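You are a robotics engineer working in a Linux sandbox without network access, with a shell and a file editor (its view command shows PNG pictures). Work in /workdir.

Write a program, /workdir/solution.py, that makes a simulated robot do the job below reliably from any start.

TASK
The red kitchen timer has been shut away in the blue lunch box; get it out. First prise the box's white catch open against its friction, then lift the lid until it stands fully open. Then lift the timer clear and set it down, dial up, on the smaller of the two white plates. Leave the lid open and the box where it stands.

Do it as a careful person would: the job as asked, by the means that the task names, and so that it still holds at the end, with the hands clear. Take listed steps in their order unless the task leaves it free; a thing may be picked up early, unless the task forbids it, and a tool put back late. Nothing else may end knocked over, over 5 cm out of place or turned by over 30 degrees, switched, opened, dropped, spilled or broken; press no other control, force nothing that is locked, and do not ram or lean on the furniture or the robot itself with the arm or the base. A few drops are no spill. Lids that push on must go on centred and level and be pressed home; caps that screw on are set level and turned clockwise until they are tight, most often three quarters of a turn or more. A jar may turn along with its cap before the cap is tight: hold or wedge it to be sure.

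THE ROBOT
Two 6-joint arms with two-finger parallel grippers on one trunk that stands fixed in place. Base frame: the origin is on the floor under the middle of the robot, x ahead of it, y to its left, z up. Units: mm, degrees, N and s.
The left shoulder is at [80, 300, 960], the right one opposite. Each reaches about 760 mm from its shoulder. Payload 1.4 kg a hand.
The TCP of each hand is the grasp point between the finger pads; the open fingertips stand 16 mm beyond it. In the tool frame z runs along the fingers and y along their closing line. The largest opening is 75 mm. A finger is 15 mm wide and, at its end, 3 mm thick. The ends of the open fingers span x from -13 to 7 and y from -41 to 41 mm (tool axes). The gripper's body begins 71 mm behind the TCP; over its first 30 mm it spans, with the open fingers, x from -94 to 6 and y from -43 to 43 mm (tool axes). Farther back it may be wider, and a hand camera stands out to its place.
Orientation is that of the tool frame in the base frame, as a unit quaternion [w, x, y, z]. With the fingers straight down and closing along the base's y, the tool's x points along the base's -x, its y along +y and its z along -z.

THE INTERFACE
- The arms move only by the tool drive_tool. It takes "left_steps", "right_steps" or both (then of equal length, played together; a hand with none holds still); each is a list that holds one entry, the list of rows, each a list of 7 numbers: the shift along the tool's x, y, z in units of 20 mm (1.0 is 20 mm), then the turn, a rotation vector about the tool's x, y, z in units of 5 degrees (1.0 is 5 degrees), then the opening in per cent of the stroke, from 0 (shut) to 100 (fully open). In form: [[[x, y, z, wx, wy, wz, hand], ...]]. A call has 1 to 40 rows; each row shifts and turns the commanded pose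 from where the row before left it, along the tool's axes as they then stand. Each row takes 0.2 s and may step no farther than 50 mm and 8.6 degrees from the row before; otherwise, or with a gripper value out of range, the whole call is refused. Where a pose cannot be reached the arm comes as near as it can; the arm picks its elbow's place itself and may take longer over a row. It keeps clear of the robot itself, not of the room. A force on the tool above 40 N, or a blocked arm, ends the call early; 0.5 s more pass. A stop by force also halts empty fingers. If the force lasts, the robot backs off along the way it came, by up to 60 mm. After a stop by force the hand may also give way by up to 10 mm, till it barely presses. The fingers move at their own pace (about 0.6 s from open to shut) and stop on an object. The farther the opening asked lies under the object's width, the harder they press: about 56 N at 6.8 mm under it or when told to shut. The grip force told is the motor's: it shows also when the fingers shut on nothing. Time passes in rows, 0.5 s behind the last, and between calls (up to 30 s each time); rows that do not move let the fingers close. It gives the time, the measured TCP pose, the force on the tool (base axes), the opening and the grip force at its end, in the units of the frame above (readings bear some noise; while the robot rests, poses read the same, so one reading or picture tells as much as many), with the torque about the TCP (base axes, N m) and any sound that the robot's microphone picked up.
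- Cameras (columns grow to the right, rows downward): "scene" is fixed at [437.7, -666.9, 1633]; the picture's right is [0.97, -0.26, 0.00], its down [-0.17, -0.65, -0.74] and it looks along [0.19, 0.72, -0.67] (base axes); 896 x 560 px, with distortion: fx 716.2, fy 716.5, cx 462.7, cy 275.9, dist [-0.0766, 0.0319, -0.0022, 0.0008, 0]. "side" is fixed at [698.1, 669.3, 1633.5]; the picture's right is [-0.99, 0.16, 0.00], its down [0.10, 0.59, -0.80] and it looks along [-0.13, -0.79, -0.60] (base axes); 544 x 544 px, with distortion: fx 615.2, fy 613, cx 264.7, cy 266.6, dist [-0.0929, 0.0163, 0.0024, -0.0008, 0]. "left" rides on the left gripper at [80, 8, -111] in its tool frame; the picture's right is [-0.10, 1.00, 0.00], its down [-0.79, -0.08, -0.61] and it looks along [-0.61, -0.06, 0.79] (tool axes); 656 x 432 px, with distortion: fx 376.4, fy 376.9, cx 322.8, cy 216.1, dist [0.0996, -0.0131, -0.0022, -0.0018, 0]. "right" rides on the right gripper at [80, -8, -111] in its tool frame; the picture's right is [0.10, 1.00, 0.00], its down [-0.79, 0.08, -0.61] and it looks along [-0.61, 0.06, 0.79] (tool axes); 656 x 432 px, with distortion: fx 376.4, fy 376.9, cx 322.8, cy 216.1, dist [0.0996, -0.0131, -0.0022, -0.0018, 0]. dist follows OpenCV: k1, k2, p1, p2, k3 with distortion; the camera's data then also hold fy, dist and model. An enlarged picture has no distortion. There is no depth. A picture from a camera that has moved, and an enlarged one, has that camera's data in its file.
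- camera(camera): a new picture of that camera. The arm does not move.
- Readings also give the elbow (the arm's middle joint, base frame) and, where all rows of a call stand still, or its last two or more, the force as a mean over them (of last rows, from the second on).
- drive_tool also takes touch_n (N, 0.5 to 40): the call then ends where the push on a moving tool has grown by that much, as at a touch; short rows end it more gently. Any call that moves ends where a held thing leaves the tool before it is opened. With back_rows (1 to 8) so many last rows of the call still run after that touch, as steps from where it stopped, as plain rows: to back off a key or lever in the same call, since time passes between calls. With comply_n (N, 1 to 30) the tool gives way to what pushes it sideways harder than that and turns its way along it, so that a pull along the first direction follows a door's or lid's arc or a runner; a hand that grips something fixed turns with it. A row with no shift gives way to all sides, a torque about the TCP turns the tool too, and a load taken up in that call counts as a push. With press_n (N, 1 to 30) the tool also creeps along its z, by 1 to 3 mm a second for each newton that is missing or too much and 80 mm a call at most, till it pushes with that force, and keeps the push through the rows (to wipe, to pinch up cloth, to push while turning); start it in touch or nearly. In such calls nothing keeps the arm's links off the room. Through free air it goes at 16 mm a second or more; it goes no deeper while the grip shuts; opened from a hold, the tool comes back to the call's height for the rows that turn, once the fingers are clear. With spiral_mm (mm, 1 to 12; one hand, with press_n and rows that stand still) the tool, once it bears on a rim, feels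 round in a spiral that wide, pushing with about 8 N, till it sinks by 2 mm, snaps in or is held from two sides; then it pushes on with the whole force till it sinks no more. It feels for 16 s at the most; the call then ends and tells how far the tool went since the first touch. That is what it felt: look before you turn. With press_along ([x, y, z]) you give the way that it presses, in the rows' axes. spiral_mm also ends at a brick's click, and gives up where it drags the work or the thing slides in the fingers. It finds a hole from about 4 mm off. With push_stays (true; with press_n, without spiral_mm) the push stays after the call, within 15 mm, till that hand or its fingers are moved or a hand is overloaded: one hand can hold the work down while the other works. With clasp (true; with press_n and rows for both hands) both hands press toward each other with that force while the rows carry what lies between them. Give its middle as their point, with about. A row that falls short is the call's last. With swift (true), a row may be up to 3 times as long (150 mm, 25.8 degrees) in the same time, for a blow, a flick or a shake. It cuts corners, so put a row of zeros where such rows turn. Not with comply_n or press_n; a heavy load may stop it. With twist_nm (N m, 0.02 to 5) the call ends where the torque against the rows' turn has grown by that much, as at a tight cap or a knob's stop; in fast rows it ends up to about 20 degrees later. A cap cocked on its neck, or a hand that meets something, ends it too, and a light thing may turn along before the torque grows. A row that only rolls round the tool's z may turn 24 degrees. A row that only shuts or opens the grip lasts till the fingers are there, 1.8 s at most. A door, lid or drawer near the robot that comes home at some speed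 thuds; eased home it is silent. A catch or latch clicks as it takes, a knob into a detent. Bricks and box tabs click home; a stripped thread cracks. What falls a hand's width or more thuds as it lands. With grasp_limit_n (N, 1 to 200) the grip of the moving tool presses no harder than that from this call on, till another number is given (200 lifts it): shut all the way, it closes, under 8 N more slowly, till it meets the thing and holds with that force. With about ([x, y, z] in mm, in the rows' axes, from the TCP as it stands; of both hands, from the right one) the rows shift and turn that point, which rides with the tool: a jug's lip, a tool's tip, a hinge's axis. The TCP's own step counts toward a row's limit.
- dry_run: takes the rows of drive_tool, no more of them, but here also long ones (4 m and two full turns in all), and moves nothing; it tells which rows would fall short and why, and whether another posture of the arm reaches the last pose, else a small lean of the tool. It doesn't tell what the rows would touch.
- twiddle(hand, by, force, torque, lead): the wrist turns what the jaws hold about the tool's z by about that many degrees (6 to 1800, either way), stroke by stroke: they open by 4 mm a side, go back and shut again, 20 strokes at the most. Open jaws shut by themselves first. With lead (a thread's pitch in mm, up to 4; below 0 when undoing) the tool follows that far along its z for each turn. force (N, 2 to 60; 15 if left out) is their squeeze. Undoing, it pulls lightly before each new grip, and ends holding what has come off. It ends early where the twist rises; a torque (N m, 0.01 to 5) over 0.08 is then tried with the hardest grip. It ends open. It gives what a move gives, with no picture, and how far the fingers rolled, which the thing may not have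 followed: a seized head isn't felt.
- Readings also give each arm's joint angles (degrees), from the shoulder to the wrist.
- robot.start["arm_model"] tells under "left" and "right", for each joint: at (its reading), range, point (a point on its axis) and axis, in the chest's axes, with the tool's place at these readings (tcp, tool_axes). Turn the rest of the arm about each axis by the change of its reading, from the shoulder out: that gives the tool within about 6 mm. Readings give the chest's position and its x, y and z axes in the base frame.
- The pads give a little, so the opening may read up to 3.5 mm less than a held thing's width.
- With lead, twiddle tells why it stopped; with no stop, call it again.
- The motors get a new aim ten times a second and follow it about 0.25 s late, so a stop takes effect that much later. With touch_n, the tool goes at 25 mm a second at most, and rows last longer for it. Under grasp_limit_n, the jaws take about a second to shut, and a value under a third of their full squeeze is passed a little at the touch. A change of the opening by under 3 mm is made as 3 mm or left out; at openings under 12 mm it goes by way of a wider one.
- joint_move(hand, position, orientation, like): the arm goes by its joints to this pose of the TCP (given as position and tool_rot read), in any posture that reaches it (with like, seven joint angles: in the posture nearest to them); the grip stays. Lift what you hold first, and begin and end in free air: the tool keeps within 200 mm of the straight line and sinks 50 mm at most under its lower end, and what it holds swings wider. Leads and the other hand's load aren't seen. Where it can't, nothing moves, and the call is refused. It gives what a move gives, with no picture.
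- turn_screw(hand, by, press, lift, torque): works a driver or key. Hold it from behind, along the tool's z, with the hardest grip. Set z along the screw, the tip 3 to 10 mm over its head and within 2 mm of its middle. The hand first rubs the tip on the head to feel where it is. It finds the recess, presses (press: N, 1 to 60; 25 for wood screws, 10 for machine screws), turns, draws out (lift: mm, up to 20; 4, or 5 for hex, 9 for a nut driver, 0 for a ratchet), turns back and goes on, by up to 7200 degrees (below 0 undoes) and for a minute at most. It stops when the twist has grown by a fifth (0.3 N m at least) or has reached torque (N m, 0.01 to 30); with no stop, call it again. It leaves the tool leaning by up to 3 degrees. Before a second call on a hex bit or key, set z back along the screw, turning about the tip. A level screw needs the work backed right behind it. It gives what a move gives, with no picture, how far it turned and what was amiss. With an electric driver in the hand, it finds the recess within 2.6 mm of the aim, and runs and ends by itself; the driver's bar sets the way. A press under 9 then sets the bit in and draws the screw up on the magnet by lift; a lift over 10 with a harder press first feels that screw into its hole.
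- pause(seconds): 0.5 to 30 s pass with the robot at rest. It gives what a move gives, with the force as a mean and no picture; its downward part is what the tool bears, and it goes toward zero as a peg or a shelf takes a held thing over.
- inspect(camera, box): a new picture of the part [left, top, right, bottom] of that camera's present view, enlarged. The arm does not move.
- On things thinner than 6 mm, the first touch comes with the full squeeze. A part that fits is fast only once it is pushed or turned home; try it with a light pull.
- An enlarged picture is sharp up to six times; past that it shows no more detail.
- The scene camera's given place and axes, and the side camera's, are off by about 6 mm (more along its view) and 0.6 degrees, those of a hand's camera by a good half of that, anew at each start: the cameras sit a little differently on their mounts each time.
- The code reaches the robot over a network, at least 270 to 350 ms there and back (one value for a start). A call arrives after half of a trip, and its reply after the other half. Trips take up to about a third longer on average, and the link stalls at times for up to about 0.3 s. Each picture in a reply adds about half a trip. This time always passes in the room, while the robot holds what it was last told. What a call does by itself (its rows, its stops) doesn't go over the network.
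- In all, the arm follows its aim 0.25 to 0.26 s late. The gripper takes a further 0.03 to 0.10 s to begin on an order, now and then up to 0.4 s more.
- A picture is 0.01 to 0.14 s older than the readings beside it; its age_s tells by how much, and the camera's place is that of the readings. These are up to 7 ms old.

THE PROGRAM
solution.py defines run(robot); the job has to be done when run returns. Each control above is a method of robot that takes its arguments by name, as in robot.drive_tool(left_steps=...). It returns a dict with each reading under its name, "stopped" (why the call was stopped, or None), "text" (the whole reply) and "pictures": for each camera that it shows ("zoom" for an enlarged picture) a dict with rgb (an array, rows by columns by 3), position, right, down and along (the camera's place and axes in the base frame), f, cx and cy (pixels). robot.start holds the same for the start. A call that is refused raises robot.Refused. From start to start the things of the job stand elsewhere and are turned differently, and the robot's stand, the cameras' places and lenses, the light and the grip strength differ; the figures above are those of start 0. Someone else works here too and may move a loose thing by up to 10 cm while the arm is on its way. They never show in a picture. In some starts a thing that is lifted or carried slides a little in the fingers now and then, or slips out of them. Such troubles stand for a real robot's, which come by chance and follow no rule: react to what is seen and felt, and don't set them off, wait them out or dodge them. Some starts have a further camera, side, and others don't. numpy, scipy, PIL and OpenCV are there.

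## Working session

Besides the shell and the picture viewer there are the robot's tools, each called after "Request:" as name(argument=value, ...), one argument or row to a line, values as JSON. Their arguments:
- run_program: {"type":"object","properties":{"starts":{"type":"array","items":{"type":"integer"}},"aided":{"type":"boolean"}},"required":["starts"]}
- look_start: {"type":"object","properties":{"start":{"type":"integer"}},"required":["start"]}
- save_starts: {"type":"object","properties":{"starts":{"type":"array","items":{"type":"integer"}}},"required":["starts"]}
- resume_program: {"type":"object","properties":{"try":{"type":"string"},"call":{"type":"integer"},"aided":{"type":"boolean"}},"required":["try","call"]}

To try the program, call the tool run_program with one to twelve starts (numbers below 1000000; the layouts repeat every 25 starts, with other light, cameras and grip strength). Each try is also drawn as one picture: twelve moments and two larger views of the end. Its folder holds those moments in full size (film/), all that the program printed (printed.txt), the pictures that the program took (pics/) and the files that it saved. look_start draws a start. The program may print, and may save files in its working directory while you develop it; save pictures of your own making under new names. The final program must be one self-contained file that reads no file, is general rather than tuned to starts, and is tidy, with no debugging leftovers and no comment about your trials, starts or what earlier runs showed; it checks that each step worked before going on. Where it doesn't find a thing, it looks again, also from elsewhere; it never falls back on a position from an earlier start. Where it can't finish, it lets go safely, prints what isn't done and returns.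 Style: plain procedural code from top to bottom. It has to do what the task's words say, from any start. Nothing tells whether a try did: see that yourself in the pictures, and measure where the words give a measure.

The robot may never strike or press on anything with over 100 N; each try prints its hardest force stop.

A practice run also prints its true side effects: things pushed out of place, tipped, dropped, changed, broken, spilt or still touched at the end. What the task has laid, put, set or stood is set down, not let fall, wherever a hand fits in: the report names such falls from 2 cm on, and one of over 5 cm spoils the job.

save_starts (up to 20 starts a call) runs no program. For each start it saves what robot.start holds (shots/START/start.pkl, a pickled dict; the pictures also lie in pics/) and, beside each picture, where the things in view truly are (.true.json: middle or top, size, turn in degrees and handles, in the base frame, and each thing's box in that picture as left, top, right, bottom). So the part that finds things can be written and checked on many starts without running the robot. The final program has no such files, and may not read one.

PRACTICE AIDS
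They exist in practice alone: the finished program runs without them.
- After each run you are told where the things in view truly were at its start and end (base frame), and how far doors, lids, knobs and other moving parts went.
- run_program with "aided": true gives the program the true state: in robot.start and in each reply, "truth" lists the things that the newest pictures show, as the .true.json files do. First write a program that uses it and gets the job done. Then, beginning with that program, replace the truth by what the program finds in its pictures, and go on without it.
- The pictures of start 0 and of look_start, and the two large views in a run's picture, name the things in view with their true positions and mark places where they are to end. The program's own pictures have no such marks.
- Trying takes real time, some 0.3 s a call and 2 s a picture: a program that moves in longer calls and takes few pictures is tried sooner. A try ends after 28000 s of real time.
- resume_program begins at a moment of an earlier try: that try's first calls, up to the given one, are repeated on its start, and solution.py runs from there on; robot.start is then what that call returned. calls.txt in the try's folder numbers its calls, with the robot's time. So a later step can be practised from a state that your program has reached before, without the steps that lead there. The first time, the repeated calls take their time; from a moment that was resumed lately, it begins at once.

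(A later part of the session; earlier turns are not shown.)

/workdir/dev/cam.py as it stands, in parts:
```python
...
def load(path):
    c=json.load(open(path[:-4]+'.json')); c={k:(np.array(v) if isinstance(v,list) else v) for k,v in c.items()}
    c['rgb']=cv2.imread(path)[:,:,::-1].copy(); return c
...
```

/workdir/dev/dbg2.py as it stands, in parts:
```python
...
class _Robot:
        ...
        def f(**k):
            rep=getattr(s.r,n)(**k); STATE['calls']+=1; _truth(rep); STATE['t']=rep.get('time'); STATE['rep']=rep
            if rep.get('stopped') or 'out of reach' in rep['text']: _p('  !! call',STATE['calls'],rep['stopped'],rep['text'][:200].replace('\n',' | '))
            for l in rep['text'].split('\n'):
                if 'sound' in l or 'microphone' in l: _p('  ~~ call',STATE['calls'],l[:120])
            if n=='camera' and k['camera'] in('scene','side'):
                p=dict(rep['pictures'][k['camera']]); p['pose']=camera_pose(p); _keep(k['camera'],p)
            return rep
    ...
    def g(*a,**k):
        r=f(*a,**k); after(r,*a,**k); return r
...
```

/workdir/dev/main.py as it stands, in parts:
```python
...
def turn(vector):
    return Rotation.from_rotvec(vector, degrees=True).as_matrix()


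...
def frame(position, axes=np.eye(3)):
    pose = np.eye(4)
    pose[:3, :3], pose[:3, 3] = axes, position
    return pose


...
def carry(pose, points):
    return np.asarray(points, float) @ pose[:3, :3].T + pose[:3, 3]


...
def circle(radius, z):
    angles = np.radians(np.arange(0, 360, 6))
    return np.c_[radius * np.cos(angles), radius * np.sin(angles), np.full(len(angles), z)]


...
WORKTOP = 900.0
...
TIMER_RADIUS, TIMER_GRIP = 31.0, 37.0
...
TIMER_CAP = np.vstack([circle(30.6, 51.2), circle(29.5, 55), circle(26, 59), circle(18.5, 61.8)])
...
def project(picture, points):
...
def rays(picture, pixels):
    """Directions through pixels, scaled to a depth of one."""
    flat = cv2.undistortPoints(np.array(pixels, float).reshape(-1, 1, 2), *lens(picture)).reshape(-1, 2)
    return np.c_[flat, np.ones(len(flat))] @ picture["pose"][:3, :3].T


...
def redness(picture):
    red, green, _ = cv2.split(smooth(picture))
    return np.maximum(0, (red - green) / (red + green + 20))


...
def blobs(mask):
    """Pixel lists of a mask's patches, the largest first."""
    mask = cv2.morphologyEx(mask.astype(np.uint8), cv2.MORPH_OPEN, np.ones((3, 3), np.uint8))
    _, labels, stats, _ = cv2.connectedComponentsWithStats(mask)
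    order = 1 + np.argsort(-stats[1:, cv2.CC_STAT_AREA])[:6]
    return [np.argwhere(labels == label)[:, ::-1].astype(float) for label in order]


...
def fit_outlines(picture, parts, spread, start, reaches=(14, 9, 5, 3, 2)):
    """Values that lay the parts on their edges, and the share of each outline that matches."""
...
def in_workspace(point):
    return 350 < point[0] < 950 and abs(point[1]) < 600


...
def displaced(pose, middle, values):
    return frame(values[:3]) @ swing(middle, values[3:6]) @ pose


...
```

Request:
run_program(
  starts=[52,53,54,55,56,58,59,60,61,62,63,64],
  aided=true,
)

```text
start 52: the program ran to its end; ended at 191 s after 108 calls; force stops 0; side effects: timer tipped; timer was dropped, not set down; kitchen timer was let fall 5 cm into its place; picture: runs/019_start52/film.png
truly, at the start (base frame, mm): lunch box catch middle [594.0, -220.0, 944.0], turned to 0.0 degrees (shut 0.0, open 70.0); lunch box lid middle [667.0, -220.0, 967.0], turned to -0.0 degrees (shut 0.0, open 105.0); crumby side plate middle [639.0, 60.0, 910.0], turned -150.0 degrees; lunch box middle [670.0, -220.0, 921.0], turned -90.0 degrees; cutlery unit drawer middle [798.0, -180.0, 777.0], slid to 0.0 (shut 0.0, open 565.0)
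truly, at the end (base frame, mm): lunch box catch middle [590.0, -224.0, 931.0], turned to 70.0 degrees (shut 0.0, open 70.0); lunch box lid middle [787.0, -217.0, 1010.0], turned to 105.0 degrees (shut 0.0, open 105.0); kitchen timer middle [733.0, -78.0, 931.0], turned 11.0 degrees; crumby side plate middle [639.0, 62.0, 910.0], turned -150.0 degrees; lunch box middle [675.0, -221.0, 921.0], turned -88.0 degrees; dial middle [727.0, -48.0, 931.0], turned to 0.1 degrees (shut 0.0, open 355.0)
truly, parts that move: lunch box catch turns from 0 (shut) to 70 (open) degrees: 0 at the start, 0 to 70 on the way, 70 at the end; lunch box lid turns from 0 (shut) to 105 (open) degrees: -0 at the start, -0 to 105 on the way, 105 at the end; cutlery unit drawer slides from 0 (shut) to 565 (open) mm: 0 at the start, 0 to 0 on the way, 0 at the end; dial turns from 0 (shut) to 355 (open) degrees: 0 at the start, 0 to 0.1 on the way, 0.1 at the end
Stopped, as the timer was not found standing upright. Not done: stand the timer on the small plate.

start 53: the program ran to its end; ended at 166 s after 93 calls; force stops 0; side effects: timer tipped; picture: runs/019_start53/film.png
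truly, at the start (base frame, mm): lunch box catch middle [594.0, -170.0, 944.0], turned to 0.0 degrees (shut 0.0, open 70.0); lunch box lid middle [667.0, -170.0, 967.0], turned to -0.0 degrees (shut 0.0, open 105.0); crumby side plate middle [665.0, 80.0, 910.0], turned -90.0 degrees; lunch box middle [670.0, -170.0, 921.0], turned -90.0 degrees; cutlery unit drawer middle [798.0, -130.0, 777.0], slid to 0.0 (shut 0.0, open 565.0)
truly, at the end (base frame, mm): lunch box catch middle [588.0, -172.0, 931.0], turned to 69.1 degrees (shut 0.0, open 70.0); lunch box lid middle [786.0, -167.0, 1010.0], turned to 105.0 degrees (shut 0.0, open 105.0); kitchen timer middle [662.0, -135.0, 935.0], turned 3.0 degrees; crumby side plate middle [665.0, 80.0, 910.0], turned -90.0 degrees; dial middle [663.0, -166.0, 935.0], turned to 0.1 degrees (shut 0.0, open 355.0); lunch box middle [674.0, -170.0, 921.0], turned -88.0 degrees
truly, parts that move: lunch box catch turns from 0 (shut) to 70 (open) degrees: 0 at the start, 0 to 69.1 on the way, 69.1 at the end; lunch box lid turns from 0 (shut) to 105 (open) degrees: -0 at the start, -0 to 105 on the way, 105 at the end; cutlery unit drawer slides from 0 (shut) to 565 (open) mm: 0 at the start, 0 to 0 on the way, 0 at the end; dial turns from 0 (shut) to 355 (open) degrees: 0 at the start, 0 to 0.1 on the way, 0.1 at the end
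Stopped, as the timer was not found. Not done: stand the timer on the small plate.

start 54: the program ran to its end; ended at 153 s after 84 calls; force stops 0; side effects: timer tipped; kitchen timer was let fall 3 cm into its place; picture: runs/019_start54/film.png
truly, at the start (base frame, mm): lunch box catch middle [544.0, -170.0, 944.0], turned to 0.0 degrees (shut 0.0, open 70.0); lunch box lid middle [617.0, -170.0, 967.0], turned to -0.0 degrees (shut 0.0, open 105.0); crumby side plate middle [593.0, 115.0, 910.0], turned -102.0 degrees; lunch box middle [620.0, -170.0, 921.0], turned -90.0 degrees; cutlery unit drawer middle [748.0, -130.0, 777.0], slid to 0.0 (shut 0.0, open 565.0); used mug middle [785.0, -425.0, 947.0], turned 110.0 degrees
truly, at the end (base frame, mm): lunch box catch middle [541.0, -171.0, 931.0], turned to 70.0 degrees (shut 0.0, open 70.0); lunch box lid middle [738.0, -169.0, 1010.0], turned to 105.0 degrees (shut 0.0, open 105.0); kitchen timer middle [601.0, -28.0, 931.0], turned -5.0 degrees; crumby side plate middle [593.0, 117.0, 910.0], turned -101.0 degrees; lunch box middle [627.0, -170.0, 921.0], turned -89.0 degrees; dial middle [604.0, 2.0, 931.0], turned to 0.0 degrees (shut 0.0, open 355.0); used mug middle [785.0, -425.0, 947.0], turned 110.0 degrees; cutlery unit drawer middle [748.0, -130.0, 777.0], slid to 0.0 (shut 0.0, open 565.0)
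truly, parts that move: lunch box catch turns from 0 (shut) to 70 (open) degrees: 0 at the start, 0 to 70 on the way, 70 at the end; lunch box lid turns from 0 (shut) to 105 (open) degrees: -0 at the start, -0 to 105 on the way, 105 at the end; cutlery unit drawer slides from 0 (shut) to 565 (open) mm: 0 at the start, 0 to 0 on the way, 0 at the end; dial turns from 0 (shut) to 355 (open) degrees: 0 at the start, 0 to 0.1 on the way, 0 at the end
Stopped, as the timer was not found standing upright. Not done: stand the timer on the small plate.

start 55: the program ran to its end; ended at 213 s after 124 calls; force stops 0; side effects: none; picture: runs/019_start55/film.png
truly, at the start (base frame, mm): lunch box catch middle [594.0, -120.0, 944.0], turned to 0.0 degrees (shut 0.0, open 70.0); lunch box lid middle [667.0, -120.0, 967.0], turned to -0.0 degrees (shut 0.0, open 105.0); crumby side plate middle [616.0, 143.0, 910.0], turned -109.0 degrees; lunch box middle [670.0, -120.0, 921.0], turned -90.0 degrees
truly, at the end (base frame, mm): lunch box catch middle [589.0, -124.0, 931.0], turned to 68.4 degrees (shut 0.0, open 70.0); lunch box lid middle [786.0, -117.0, 1010.0], turned to 105.0 degrees (shut 0.0, open 105.0); kitchen timer middle [619.0, 141.0, 923.0], turned -62.0 degrees; crumby side plate middle [616.0, 143.0, 910.0], turned -109.0 degrees; dial middle [619.0, 141.0, 954.0], turned to 0.0 degrees (shut 0.0, open 355.0); lunch box middle [675.0, -121.0, 921.0], turned -88.0 degrees; used mug middle [835.0, -375.0, 947.0], turned 110.0 degrees
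truly, parts that move: lunch box catch turns from 0 (shut) to 70 (open) degrees: 0 at the start, 0 to 68.4 on the way, 68.4 at the end; lunch box lid turns from 0 (shut) to 105 (open) degrees: -0 at the start, -0 to 105 on the way, 105 at the end; cutlery unit drawer slides from 0 (shut) to 565 (open) mm: 0 at the start, 0 to 0 on the way, 0 at the end; dial turns from 0 (shut) to 355 (open) degrees: 0 at the start, 0 to 0 on the way, 0 at the end
Done: the lunch box stands open and the timer is on the small plate.

start 56: the program ran to its end; ended at 150 s after 85 calls; force stops 0; side effects: kitchen timer was let fall 3 cm into its place; picture: runs/019_start56/film.png
truly, at the start (base frame, mm): lunch box catch middle [594.0, -170.0, 944.0], turned to 0.0 degrees (shut 0.0, open 70.0); lunch box lid middle [667.0, -170.0, 967.0], turned to -0.0 degrees (shut 0.0, open 105.0); crumby side plate middle [608.0, 83.0, 910.0], turned 7.0 degrees; lunch box middle [670.0, -170.0, 921.0], turned -90.0 degrees; cutlery unit drawer middle [798.0, -130.0, 777.0], slid to 0.0 (shut 0.0, open 565.0)
truly, at the end (base frame, mm): lunch box catch middle [589.0, -173.0, 931.0], turned to 69.3 degrees (shut 0.0, open 70.0); lunch box lid middle [786.0, -167.0, 1010.0], turned to 105.0 degrees (shut 0.0, open 105.0); kitchen timer middle [594.0, -38.0, 928.0], turned -71.0 degrees; crumby side plate middle [608.0, 83.0, 910.0], turned 8.0 degrees; dial middle [592.0, -51.0, 955.0], turned to 0.0 degrees (shut 0.0, open 355.0); lunch box middle [674.0, -170.0, 921.0], turned -88.0 degrees
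truly, parts that move: lunch box catch turns from 0 (shut) to 70 (open) degrees: 0 at the start, 0 to 69.3 on the way, 69.3 at the end; lunch box lid turns from 0 (shut) to 105 (open) degrees: -0 at the start, -0 to 105 on the way, 105 at the end; cutlery unit drawer slides from 0 (shut) to 565 (open) mm: 0 at the start, 0 to 0 on the way, 0 at the end; dial turns from 0 (shut) to 355 (open) degrees: 0 at the start, 0 to 0 on the way, 0 at the end
Stopped, as the timer was not found standing upright. Not done: stand the timer on the small plate.

start 58: the program ran to its end; ended at 161 s after 88 calls; force stops 0; side effects: timer was dropped, not set down; kitchen timer was let fall 5 cm into its place; picture: runs/019_start58/film.png
truly, at the start (base frame, mm): lunch box catch middle [594.0, -170.0, 944.0], turned to 0.0 degrees (shut 0.0, open 70.0); lunch box lid middle [667.0, -170.0, 967.0], turned to -0.0 degrees (shut 0.0, open 105.0); crumby side plate middle [601.0, 127.0, 910.0], turned 91.0 degrees; lunch box middle [670.0, -170.0, 921.0], turned -90.0 degrees; cutlery unit drawer middle [798.0, -130.0, 777.0], slid to 0.0 (shut 0.0, open 565.0)
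truly, at the end (base frame, mm): lunch box catch middle [592.0, -171.0, 931.0], turned to 69.3 degrees (shut 0.0, open 70.0); lunch box lid middle [789.0, -169.0, 1010.0], turned to 105.0 degrees (shut 0.0, open 105.0); kitchen timer middle [603.0, 0.0, 927.0], turned -72.0 degrees; crumby side plate middle [601.0, 127.0, 910.0], turned 91.0 degrees; lunch box middle [677.0, -170.0, 921.0], turned -89.0 degrees; dial middle [603.0, -12.0, 955.0], turned to 0.0 degrees (shut 0.0, open 355.0)
truly, parts that move: lunch box catch turns from 0 (shut) to 70 (open) degrees: 0 at the start, 0 to 69.3 on the way, 69.3 at the end; lunch box lid turns from 0 (shut) to 105 (open) degrees: -0 at the start, -0 to 105 on the way, 105 at the end; cutlery unit drawer slides from 0 (shut) to 565 (open) mm: 0 at the start, 0 to 0 on the way, 0 at the end; dial turns from 0 (shut) to 355 (open) degrees: 0 at the start, 0 to 0 on the way, 0 at the end
Stopped, as the timer was not found standing upright. Not done: stand the timer on the small plate.

start 59: the program ran to its end; ended at 169 s after 93 calls; force stops 0; side effects: timer tipped; kitchen timer was let fall 2 cm into its place; picture: runs/019_start59/film.png
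truly, at the start (base frame, mm): lunch box catch middle [594.0, -170.0, 944.0], turned to 0.0 degrees (shut 0.0, open 70.0); lunch box lid middle [667.0, -170.0, 967.0], turned to -0.0 degrees (shut 0.0, open 105.0); crumby side plate middle [632.0, 80.0, 910.0], turned -94.0 degrees; lunch box middle [670.0, -170.0, 921.0], turned -90.0 degrees; cutlery unit drawer middle [798.0, -130.0, 777.0], slid to 0.0 (shut 0.0, open 565.0)
truly, at the end (base frame, mm): lunch box catch middle [591.0, -178.0, 931.0], turned to 70.0 degrees (shut 0.0, open 70.0); lunch box lid middle [788.0, -168.0, 1010.0], turned to 105.0 degrees (shut 0.0, open 105.0); kitchen timer middle [645.0, -47.0, 938.0], turned -67.0 degrees; crumby side plate middle [632.0, 80.0, 910.0], turned -94.0 degrees; lunch box middle [676.0, -174.0, 921.0], turned -87.0 degrees; dial middle [644.0, -21.0, 953.0], turned to 0.1 degrees (shut 0.0, open 355.0)
truly, parts that move: lunch box catch turns from 0 (shut) to 70 (open) degrees: 0 at the start, 0 to 70 on the way, 70 at the end; lunch box lid turns from 0 (shut) to 105 (open) degrees: -0 at the start, -0 to 105 on the way, 105 at the end; cutlery unit drawer slides from 0 (shut) to 565 (open) mm: 0 at the start, 0 to 0 on the way, 0 at the end; dial turns from 0 (shut) to 355 (open) degrees: 0 at the start, 0 to 0.1 on the way, 0.1 at the end
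Stopped, as the timer was not found standing upright. Not done: stand the timer on the small plate.

start 60: the program ran to its end; ended at 169 s after 88 calls; force stops 0; side effects: timer tipped; kitchen timer was let fall 4 cm into its place; picture: runs/019_start60/film.png
truly, at the start (base frame, mm): lunch box catch middle [594.0, -120.0, 944.0], turned to 0.0 degrees (shut 0.0, open 70.0); lunch box lid middle [667.0, -120.0, 967.0], turned to -0.0 degrees (shut 0.0, open 105.0); crumby side plate middle [606.0, 124.0, 910.0], turned 174.0 degrees; lunch box middle [670.0, -120.0, 921.0], turned -90.0 degrees
truly, at the end (base frame, mm): lunch box catch middle [587.0, -124.0, 931.0], turned to 69.9 degrees (shut 0.0, open 70.0); lunch box lid middle [784.0, -119.0, 1010.0], turned to 105.0 degrees (shut 0.0, open 105.0); kitchen timer middle [645.0, 88.0, 937.0], turned 19.0 degrees; crumby side plate middle [606.0, 124.0, 910.0], turned 174.0 degrees; dial middle [635.0, 117.0, 937.0], turned to 0.1 degrees (shut 0.0, open 355.0); lunch box middle [673.0, -122.0, 921.0], turned -89.0 degrees
truly, parts that move: lunch box catch turns from 0 (shut) to 70 (open) degrees: 0 at the start, 0 to 69.9 on the way, 69.9 at the end; lunch box lid turns from 0 (shut) to 105 (open) degrees: -0 at the start, -0 to 105 on the way, 105 at the end; cutlery unit drawer slides from 0 (shut) to 565 (open) mm: 0 at the start, 0 to 0 on the way, 0 at the end; dial turns from 0 (shut) to 355 (open) degrees: 0 at the start, 0 to 0.1 on the way, 0.1 at the end
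Stopped, as the timer was not found standing upright. Not done: stand the timer on the small plate.

start 61: the program ran to its end; ended at 155 s after 90 calls; force stops 0; side effects: timer tipped; timer on the floor; timer was dropped, not set down; picture: runs/019_start61/film.png
truly, at the start (base frame, mm): lunch box catch middle [594.0, -120.0, 944.0], turned to 0.0 degrees (shut 0.0, open 70.0); lunch box lid middle [667.0, -120.0, 967.0], turned to -0.0 degrees (shut 0.0, open 105.0); crumby side plate middle [636.0, 140.0, 910.0], turned 48.0 degrees; lunch box middle [670.0, -120.0, 921.0], turned -90.0 degrees
truly, at the end (base frame, mm): lunch box catch middle [593.0, -121.0, 931.0], turned to 68.6 degrees (shut 0.0, open 70.0); lunch box lid middle [790.0, -118.0, 1010.0], turned to 105.0 degrees (shut 0.0, open 105.0); crumby side plate middle [636.0, 140.0, 910.0], turned 48.0 degrees; lunch box middle [678.0, -120.0, 921.0], turned -89.0 degrees
truly, parts that move: lunch box catch turns from 0 (shut) to 70 (open) degrees: 0 at the start, 0 to 68.6 on the way, 68.6 at the end; lunch box lid turns from 0 (shut) to 105 (open) degrees: -0 at the start, -0 to 105 on the way, 105 at the end; cutlery unit drawer slides from 0 (shut) to 565 (open) mm: 0 at the start, 0 to 0 on the way, -0 at the end; dial turns from 0 (shut) to 355 (open) degrees: 0 at the start, 0 to 0.3 on the way, 0.3 at the end
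Stopped, as the timer was not found. Not done: stand the timer on the small plate.

start 62: the program ran to its end; ended at 201 s after 124 calls; force stops 0; side effects: none; picture: runs/019_start62/film.png
truly, at the start (base frame, mm): lunch box catch middle [544.0, -170.0, 944.0], turned to 0.0 degrees (shut 0.0, open 70.0); lunch box lid middle [617.0, -170.0, 967.0], turned to -0.0 degrees (shut 0.0, open 105.0); crumby side plate middle [566.0, 95.0, 910.0], turned 175.0 degrees; lunch box middle [620.0, -170.0, 921.0], turned -90.0 degrees; cutlery unit drawer middle [748.0, -130.0, 777.0], slid to 0.0 (shut 0.0, open 565.0); used mug middle [785.0, -425.0, 947.0], turned 110.0 degrees
truly, at the end (base frame, mm): lunch box catch middle [544.0, -170.0, 931.0], turned to 69.8 degrees (shut 0.0, open 70.0); lunch box lid middle [742.0, -170.0, 1010.0], turned to 105.0 degrees (shut 0.0, open 105.0); kitchen timer middle [573.0, 96.0, 923.0], turned -69.0 degrees; crumby side plate middle [566.0, 95.0, 910.0], turned 174.0 degrees; lunch box middle [630.0, -170.0, 921.0], turned -90.0 degrees; dial middle [573.0, 96.0, 954.0], turned to 0.1 degrees (shut 0.0, open 355.0); used mug middle [785.0, -425.0, 947.0], turned 110.0 degrees; cutlery unit drawer middle [748.0, -130.0, 777.0], slid to 0.0 (shut 0.0, open 565.0)
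truly, parts that move: lunch box catch turns from 0 (shut) to 70 (open) degrees: 0 at the start, 0 to 69.8 on the way, 69.8 at the end; lunch box lid turns from 0 (shut) to 105 (open) degrees: -0 at the start, -0 to 105 on the way, 105 at the end; cutlery unit drawer slides from 0 (shut) to 565 (open) mm: 0 at the start, 0 to 0 on the way, 0 at the end; dial turns from 0 (shut) to 355 (open) degrees: 0 at the start, 0 to 0.1 on the way, 0.1 at the end
Done: the lunch box stands open and the timer is on the small plate.

start 63: the program ran to its end; ended at 156 s after 90 calls; force stops 0; side effects: timer tipped; picture: runs/019_start63/film.png
truly, at the start (base frame, mm): lunch box catch middle [544.0, -220.0, 944.0], turned to 0.0 degrees (shut 0.0, open 70.0); lunch box lid middle [617.0, -220.0, 967.0], turned to -0.0 degrees (shut 0.0, open 105.0); crumby side plate middle [579.0, 21.0, 910.0], turned 170.0 degrees; lunch box middle [620.0, -220.0, 921.0], turned -90.0 degrees; cutlery unit drawer middle [748.0, -180.0, 777.0], slid to 0.0 (shut 0.0, open 565.0); used mug middle [785.0, -475.0, 947.0], turned 110.0 degrees
truly, at the end (base frame, mm): lunch box catch middle [541.0, -228.0, 931.0], turned to 70.0 degrees (shut 0.0, open 70.0); lunch box lid middle [739.0, -222.0, 1010.0], turned to 105.0 degrees (shut 0.0, open 105.0); kitchen timer middle [597.0, -103.0, 943.0], turned -63.0 degrees; crumby side plate middle [579.0, 21.0, 910.0], turned 170.0 degrees; lunch box middle [627.0, -225.0, 921.0], turned -88.0 degrees; dial middle [596.0, -74.0, 953.0], turned to 0.0 degrees (shut 0.0, open 355.0); cutlery unit drawer middle [748.0, -180.0, 777.0], slid to 0.0 (shut 0.0, open 565.0); used mug middle [785.0, -475.0, 947.0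], turned 110.0 degrees
truly, parts that move: lunch box catch turns from 0 (shut) to 70 (open) degrees: 0 at the start, 0 to 70 on the way, 70 at the end; lunch box lid turns from 0 (shut) to 105 (open) degrees: -0 at the start, -0 to 105 on the way, 105 at the end; cutlery unit drawer slides from 0 (shut) to 565 (open) mm: 0 at the start, 0 to 0 on the way, 0 at the end; dial turns from 0 (shut) to 355 (open) degrees: 0 at the start, 0 to 0.3 on the way, 0 at the end
Stopped, as the timer was not found standing upright. Not done: stand the timer on the small plate.

start 64: the program ran to its end; ended at 170 s after 99 calls; force stops 0; side effects: timer tipped; timer was dropped, not set down; kitchen timer was let fall 4 cm into its place; picture: runs/019_start64/film.png
truly, at the start (base frame, mm): lunch box catch middle [594.0, -120.0, 944.0], turned to 0.0 degrees (shut 0.0, open 70.0); lunch box lid middle [667.0, -120.0, 967.0], turned to -0.0 degrees (shut 0.0, open 105.0); crumby side plate middle [616.0, 150.0, 910.0], turned 168.0 degrees; lunch box middle [670.0, -120.0, 921.0], turned -90.0 degrees
truly, at the end (base frame, mm): lunch box catch middle [590.0, -125.0, 931.0], turned to 69.5 degrees (shut 0.0, open 70.0); lunch box lid middle [787.0, -116.0, 1010.0], turned to 105.0 degrees (shut 0.0, open 105.0); kitchen timer middle [638.0, 4.0, 931.0], turned 8.0 degrees; crumby side plate middle [615.0, 154.0, 910.0], turned 167.0 degrees; lunch box middle [676.0, -121.0, 921.0], turned -87.0 degrees; dial middle [634.0, 34.0, 931.0], turned to -0.0 degrees (shut 0.0, open 355.0)
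truly, parts that move: lunch box catch turns from 0 (shut) to 70 (open) degrees: 0 at the start, 0 to 69.5 on the way, 69.5 at the end; lunch box lid turns from 0 (shut) to 105 (open) degrees: -0 at the start, -0 to 105 on the way, 105 at the end; cutlery unit drawer slides from 0 (shut) to 565 (open) mm: 0 at the start, 0 to 0 on the way, 0 at the end; dial turns from 0 (shut) to 355 (open) degrees: 0 at the start, 0 to 0 on the way, -0 at the end
Stopped, as the timer was not found standing upright. Not done: stand the timer on the small plate.
```

```bash
cd /workdir/runs; grep -h DROPPED 019_start*/dbg.txt | cut -c1-200; python3 - <<'EOF'
from PIL import Image
import glob
ims=[]
for d in sorted(glob.glob('019_start*')):
    im=Image.open(d+'/film.png').crop((250,720,640,1000))
    ims.append(im)
W=Image.new('RGB',(390*4,280*3))
for i,im in enumerate(ims): W.paste(im,(390*(i%4),280*(i//4)))
W.save('/tmp/a.png')
EOF
ls 019_start54/film 019_start54/pics | head -60
```

```text
DROPPED at 108 c=70 l=105 box=[675, -221, 921, -88] tim=[733, -78, 931, 11, 90] pl=[639, 62, 910, -150]
DROPPED at 105 c=69 l=105 box=[674, -170, 921, -88] tim=[662, -135, 935, 3, 90] pl=[665, 80, 910, -90]
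DROPPED at 115 c=70 l=105 box=[627, -170, 921, -89] tim=[601, -28, 931, -5, 90] pl=[593, 117, 910, -101]
DROPPED at 95 c=68 l=105 box=[675, -121, 921, -88] tim=[629, -24, 960, -79] pl=[616, 143, 910, -109]
DROPPED at 145 c=69 l=105 box=[674, -170, 921, -88] tim=[594, -38, 928, -71, 27] pl=[608, 83, 910, 8]
DROPPED at 170 c=69 l=105 box=[677, -170, 921, -89] tim=[603, 0, 927, -72, 23] pl=[601, 127, 910, 91]
DROPPED at 101 c=70 l=105 box=[676, -174, 921, -87] tim=[645, -47, 938, -67, 61] pl=[632, 80, 910, -94]
DROPPED at 133 c=70 l=105 box=[673, -122, 921, -89] tim=[645, 88, 937, 19, 90] pl=[606, 124, 910, 174]
DROPPED at 131 c=69 l=105 box=[678, -120, 921, -89] tim=[238, 187, 45, -58, 180] pl=[636, 140, 910, 48]
DROPPED at 92 c=70 l=105 box=[630, -170, 921, -90] tim=[597, -73, 960, -79] pl=[566, 95, 910, 175]
DROPPED at 114 c=70 l=105 box=[627, -221, 921, -90] tim=[595, -101, 958, -81, 9] pl=[579, 21, 910, 170]
DROPPED at 86 c=70 l=105 box=[676, -121, 921, -87] tim=[638, 4, 931, 8, 90] pl=[615, 154, 910, 167]
019_start54/film:
00_0s.png
01_8s.png
02_20s.png
03_38s.png
04_57s.png
05_78s.png
06_85s.png
07_99s.png
08_107s.png
09_122s.png
10_139s.png
11_153s.png

019_start54/pics:
000_left.json
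000_left.png
000_right.json
000_right.png
000_scene.json
000_scene.png
000_side.json
000_side.png
001_scene.json
001_scene.png
002_scene.json
002_scene.png
004_right.json
004_right.png
008_scene.json
008_scene.png
010_right.json
010_right.png
014_right.json
014_right.png
027_right.json
027_right.png
039_right.json
039_right.png
049_right.json
049_right.png
053_right.json
053_right.png
054_scene.json
054_scene.png
058_right.json
058_right.png
061_right.json
061_right.png
068_scene.json
068_scene.png
073_scene.json
073_scene.png
074_scene.json
074_scene.png
080_right.json
080_right.png
081_scene.json
081_scene.png
084_right.json
```

View /tmp/a.png

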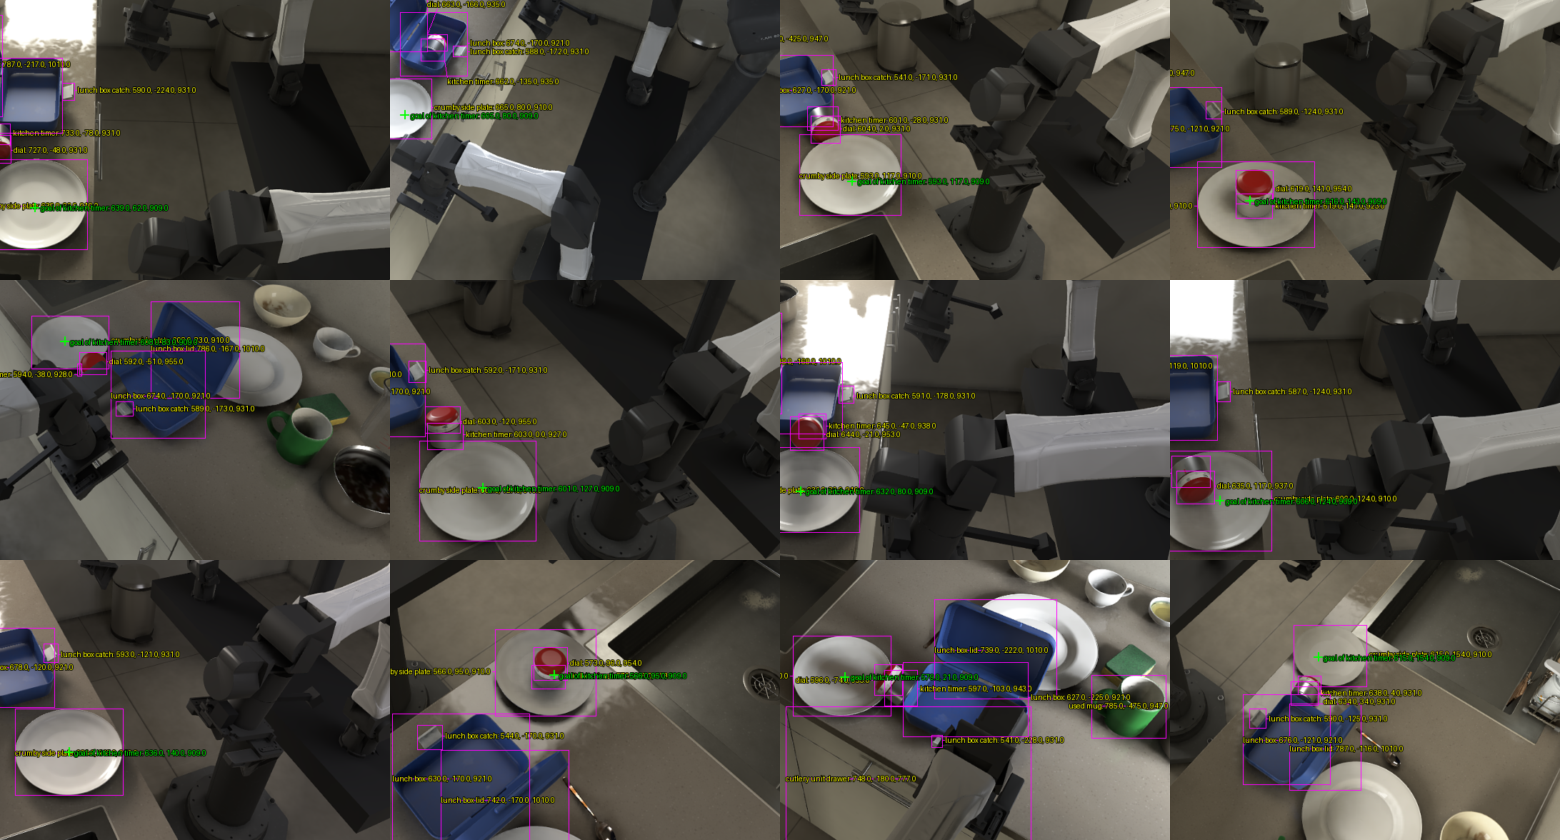

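```bash
cd /workdir/dev; python3 - <<'EOF'
import pickle,glob,numpy as np,cv2
import main as M
ims=[]
for s in (52,53,54,56,58,59,60,63,64):
    L=pickle.load(open('../runs/019_start%d/log.pkl'%s,'rb'))
    c=[(t,p,e) for t,p,e in L if any(f[0]=='see_timer' for f in e.get('fits',[]))]
    print(s,[t for t,_,_ in c])
    t,p,e=c[-1]
    ims.append(cv2.resize(p['rgb'],(525,346),interpolation=cv2.INTER_AREA))
W=np.vstack([np.hstack(ims[i:i+3]) for i in (0,3,6)])
cv2.imwrite('/tmp/a.png',W[...,::-1])
S=pickle.load(open(glob.glob('../shots/*/start.pkl')[0],'rb'))
print(S['arm_model']['left']['range'],S['arm_model']['left']['at'])
print([ (k,v) for k,v in e['truth'].items() if k in('kitchen timer','dial')])
EOF
```

```text
52 ['r47', 'r50', 'r67', 'r71', 'r94', 'r99', 'r104']
53 ['r49', 'r52', 'r74']
54 ['r45', 'r48', 'r67', 'r75', 'r80']
56 ['r45', 'r48', 'r71', 'r76', 'r81']
58 ['r50', 'r53', 'r74', 'r79', 'r84']
59 ['r55', 'r58', 'r79', 'r84', 'r89']
60 ['r51', 'r54', 'r74', 'r79', 'r84']
63 ['r45', 'r50', 'r72', 'r78', 'r85']
64 ['r56', 'r59', 'r82', 'r88', 'r94']
[[-148.0, 173.0], [-88.0, 118.0], [0.0, 0.0], [2.0, 175.0], [-88.0, 88.0], [2.0, 178.0], [-118.0, 118.0]] [0.31, 26.67, 0.0, 92.99, 60.15, 89.68, -0.25]
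[('kitchen timer', {'name': 'kitchen timer', 'centre': [638.0, 4.0, 931.0], 'size': [62.0, 62.0, 34.0], 'yaw': 8.0, 'tilt': 90, 'foot_top_z': [892.0, 970.0]}), ('dial', {'name': 'dial', 'centre': [634.0, 34.0, 931.0], 'moves': 'turns', 'axis': [0.13, -0.99, 0.0], 'pivot': [635.0, 26.0, 931.0], 'now': -0.0, 'shut_open': [0.0, 355.0]})]
```

View /tmp/a.png

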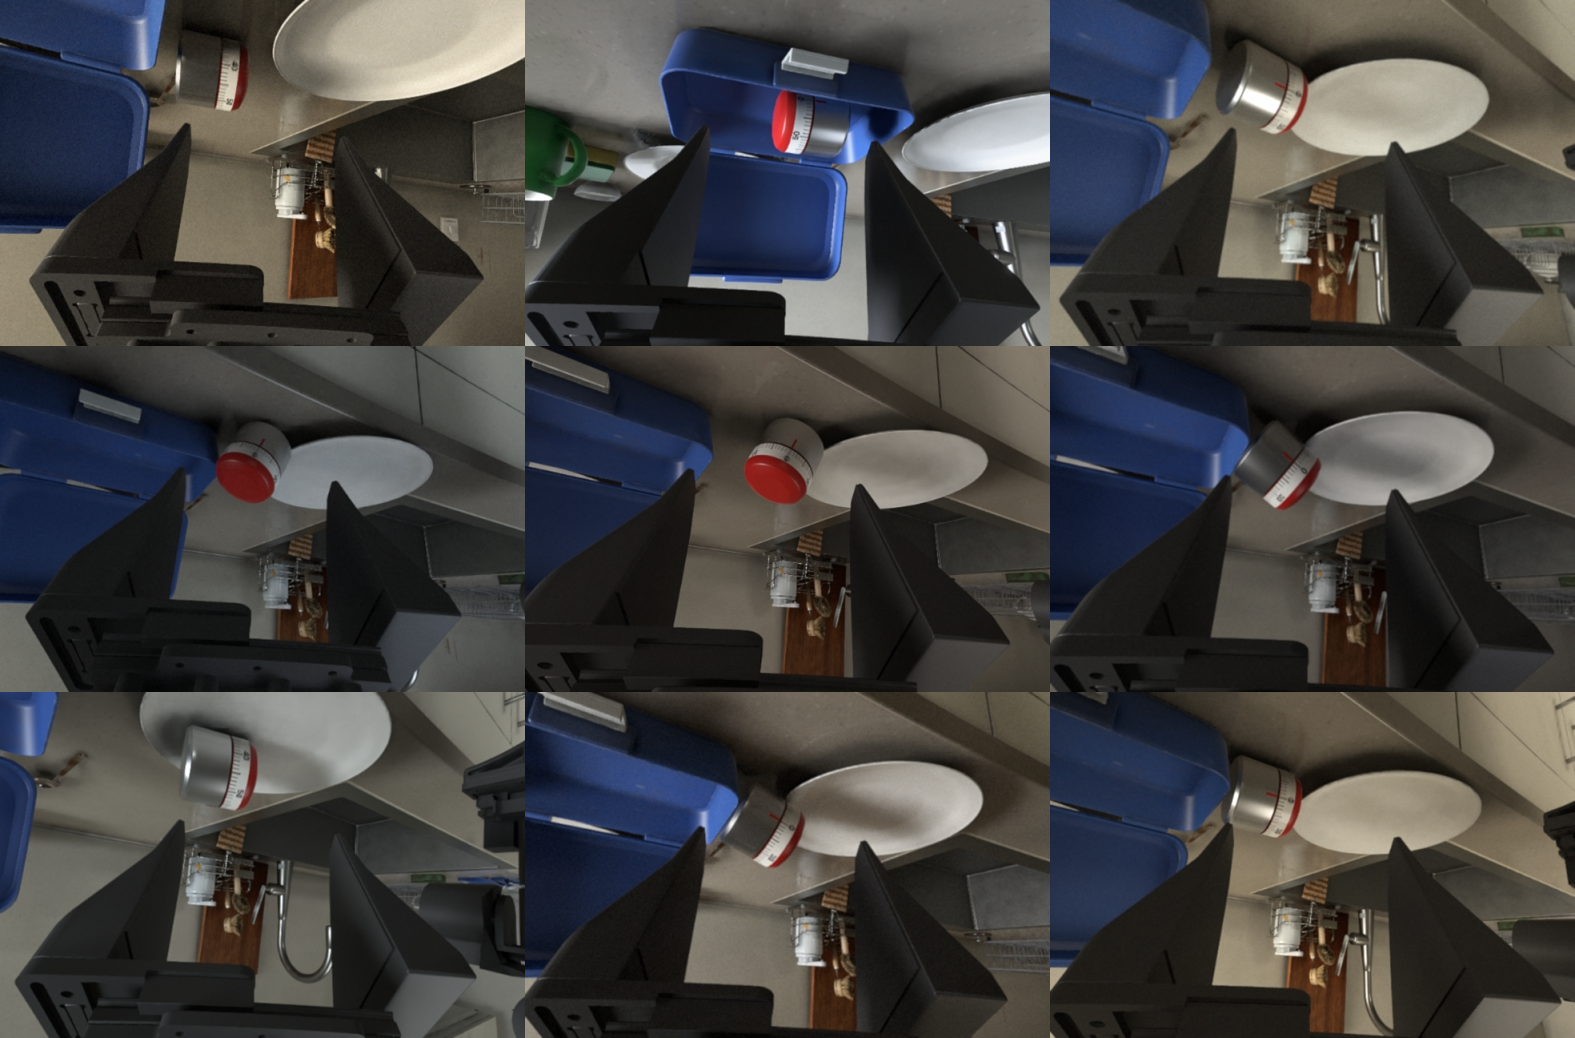

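```bash
cd /workdir/dev; cp main.py main_v3.py; cat > t15.py <<'EOF'
import pickle,glob,sys,time,numpy as np,cv2
from main import *
np.set_printoptions(precision=2,suppress=True,linewidth=200)
CAP_HEIGHT=56.0
def see_fallen_timer(picture):
    red, fits = redness(picture), []
    for pixels in blobs(red > 0.35):
        pixel, width = cv2.minEnclosingCircle(pixels.astype(np.float32))
        top = picture["pose"][:3, 3] + rays(picture, pixel)[0] * picture["f"] * TIMER_RADIUS / width
        if not in_workspace(top) or not WORKTOP - 20 < top[2] < WORKTOP + 120:
            continue
        for lean in np.vstack([circle(30, 0)[::15], circle(80, 0)[::5]]):
            pose = frame(top, turn(lean)) @ frame([0, 0, -TIMER_CAP[0, 2]])
            parts = [(lambda values: carry(displaced(pose, top, values), TIMER_CAP), red, 2),
                     (lambda values: carry(displaced(pose, top, values), TIMER_CAP[:60]), -red, 2)]
            values, shares = fit_outlines(picture, parts, [20, 20, 20, 20, 20, 20], np.zeros(6), (12, 8, 5, 3, 2))
            fits.append((sum(shares), displaced(pose, top, values),shares))
    if not fits: return None
    fits.sort(key=lambda fit:-fit[0])
    return fits
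ims=[]
for d in sorted(sum([glob.glob('../runs/'+a) for a in sys.argv[1:]],[])):
    L=pickle.load(open(d+'/log.pkl','rb'))
    c=[(t,p,e) for t,p,e in L if any(f[0]=='see_timer' for f in e.get('fits',[]))]
    for t,p,e in c[2:]:
        T=e['truth']; 
        if 'dial' not in T: continue
        ax=-np.array(T['dial']['axis']); mid=np.array(T['kitchen timer']['centre'])+14*ax
        t0=time.time(); f=see_fallen_timer(p)
        if f is None: print(d[8:],t,None); continue
        s,pose,sh=f[0]
        oth=[g[0] for g in f if g[1][:3,2]@pose[:3,2]<0.95]
        print(d[8:],t,'%.2f'%s,np.array(sh),'2nd %.2f'%(oth[0] if oth else 0),'n',sum(g[1][:3,2]@pose[:3,2]>0.99 for g in f),len(f),'axis',pose[:3,2],'err %.0f'%np.degrees(np.arccos(min(1,pose[:3,2]@ax/np.linalg.norm(ax)))),'mid',(carry(pose,[0,0,31])-mid).round(0),'%.1fs'%(time.time()-t0))
EOF
python3 t15.py '019*'
```

```text
019_start52 r67 0.79 [0.63 0.16] 2nd 0.60 n 5 16 axis [-0.94  0.01 -0.35] err 111 mid [  1. -15.  27.] 2.0s
019_start52 r71 0.69 [0.63 0.06] 2nd 0.66 n 1 16 axis [-0.23 -0.03  0.97] err 13 mid [-18. -14.   1.] 2.4s
019_start52 r94 None
019_start52 r99 1.40 [0.89 0.51] 2nd 0.97 n 4 16 axis [-0.32  0.94  0.05] err 8 mid [ 89.  25. -43.] 2.3s
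019_start52 r104 1.32 [0.83 0.48] 2nd 0.93 n 5 16 axis [-0.32  0.95  0.05] err 8 mid [ 77.  19. -39.] 2.4s
019_start53 r74 0.88 [0.68 0.2 ] 2nd 0.80 n 1 16 axis [-0.38  0.91  0.16] err 158 mid [ 47. -51.  -8.] 2.1s
019_start54 r67 None
019_start54 r75 None
019_start54 r80 None
019_start55 r81 1.01 [0.65 0.37] 2nd 0.57 n 1 16 axis [0.3  0.12 0.95] err 19 mid [ 80. 118. -54.] 1.9s
019_start55 r86 0.73 [0.5  0.22] 2nd 0.71 n 2 16 axis [-0.64 -0.44 -0.63] err 129 mid [-17.   8.  31.] 1.9s
019_start55 l97 0.76 [0.53 0.24] 2nd 0.69 n 5 16 axis [-0.79  0.42 -0.45] err 117 mid [-11.  18.  33.] 2.4s
019_start55 l100 0.70 [0.34 0.36] 2nd 0.64 n 2 16 axis [-0.16  0.11  0.98] err 11 mid [-28.  27.   6.] 2.5s
019_start55 l122 0.85 [0.63 0.22] 2nd 0.66 n 4 16 axis [-0.9   0.24 -0.35] err 111 mid [-3. 13. 26.] 2.4s
019_start56 r71 1.00 [1. 0.] 2nd 1.00 n 2 16 axis [-0.11 -0.43  0.9 ] err 1 mid [ 13. -17.  -5.] 2.1s
019_start56 r76 1.00 [1. 0.] 2nd 1.00 n 3 16 axis [-0.09 -0.43  0.9 ] err 1 mid [ 11. -14.  -5.] 2.0s
019_start56 r81 1.00 [1. 0.] 2nd 1.00 n 5 16 axis [-0.08 -0.43  0.9 ] err 1 mid [ 11. -15.  -4.] 1.8s
019_start58 r74 0.80 [0.56 0.24] 2nd 0.69 n 4 16 axis [-0.77 -0.62 -0.15] err 84 mid [ 10. -12.  18.] 2.2s
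019_start58 r79 1.00 [1. 0.] 2nd 1.00 n 1 16 axis [ 0.01 -0.38  0.93] err 1 mid [10. -1. -4.] 1.8s
019_start58 r84 1.00 [1. 0.] 2nd 1.00 n 2 16 axis [ 0.01 -0.37  0.93] err 1 mid [10. -1. -4.] 2.1s
019_start59 r79 None
019_start59 r84 1.28 [0.8  0.48] 2nd 0.96 n 2 16 axis [-0.15  0.84  0.52] err 7 mid [ 40.  22. -27.] 2.3s
019_start59 r89 None
019_start60 r74 None
019_start60 r79 None
019_start60 r84 None
019_start61 r71 None
019_start62 r73 0.81 [0.69 0.13] 2nd 0.64 n 2 16 axis [0.4  0.05 0.91] err 24 mid [185. 179. -98.] 2.4s
019_start62 r78 0.71 [0.49 0.22] 2nd 0.63 n 3 16 axis [-0.77 -0.27 -0.57] err 125 mid [-25. -16.  29.] 2.3s
019_start62 l90 0.72 [0.52 0.2 ] 2nd 0.65 n 5 16 axis [-0.77  0.51 -0.4 ] err 113 mid [ 4. -2. 26.] 2.2s
019_start62 l95 0.69 [0.43 0.26] 2nd 0.66 n 1 16 axis [ 0.24 -0.18 -0.95] err 163 mid [-24.  18.  46.] 2.3s
019_start62 l122 0.69 [0.56 0.12] 2nd 0.56 n 5 16 axis [-0.86  0.37 -0.35] err 111 mid [ 4. -1. 24.] 2.3s
019_start63 r72 1.39 [0.9  0.49] 2nd 1.05 n 2 16 axis [-0.33  0.7   0.63] err 28 mid [ 315.  288. -141.] 2.3s
019_start63 r78 None
019_start63 r85 None
019_start64 r82 None
019_start64 r88 1.31 [0.86 0.46] 2nd 1.12 n 3 16 axis [-0.47  0.88  0.12] err 22 mid [ 188.  119. -134.] 2.3s
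019_start64 r94 1.31 [0.84 0.47] 2nd 1.08 n 2 16 axis [-0.46  0.88  0.13] err 22 mid [ 180.  112. -127.] 1.4s
```

```bash
cd /workdir/dev; cat > t16.py <<'EOF'
import pickle,glob,sys,time,numpy as np,cv2
from main import *
ims=[]
for s,tag in ((52,'r104'),(53,'r74'),(54,'r80'),(59,'r89'),(60,'r84'),(64,'r94'),(58,'r84'),(63,'r85')):
    L=pickle.load(open('../runs/019_start%d/log.pkl'%s,'rb'))
    t,p,e=[x for x in L if x[0]==tag][0]
    T=e['truth']; ax=-np.array(T['dial']['axis']); mid=np.array(T['kitchen timer']['centre'])+14*ax
    c=project(p,mid)[0].astype(int)
    r=redness(p); 
    x0,y0=max(0,c[0]-85),max(0,c[1]-85)
    a=cv2.resize(p['rgb'][y0:y0+170,x0:x0+170],(380,380),interpolation=cv2.INTER_CUBIC)
    b=cv2.resize(np.clip(r[y0:y0+170,x0:x0+170]*400,0,255).astype(np.uint8),(380,380),interpolation=cv2.INTER_CUBIC)
    ims.append(np.hstack([a,np.dstack([b]*3)]))
    print(s,np.linalg.norm(mid-p['pose'][:3,3]),np.percentile(r[y0:y0+170,x0:x0+170],[50,90,99]))
cv2.imwrite('/tmp/a.png',np.vstack([np.hstack(ims[i:i+2]) for i in (0,2,4,6)])[...,::-1])
EOF
python3 t16.py
```

```text
52 299.3386113860544 [0.04396943 0.0632607  0.44310859]
53 267.07218858219045 [0.         0.01169535 0.58356387]
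54 284.06523733988786 [0.0293365  0.04951805 0.30821559]
59 286.52147312735235 [0.01882287 0.03852552 0.47072556]
60 280.1587608103537 [0.         0.02177029 0.38088322]
64 291.9479652859927 [0.04537847 0.06720733 0.40046481]
58 285.0643382134419 [0.04271311 0.48237235 0.59609674]
63 280.6456348364375 [0.03069252 0.06012106 0.41404551]
```

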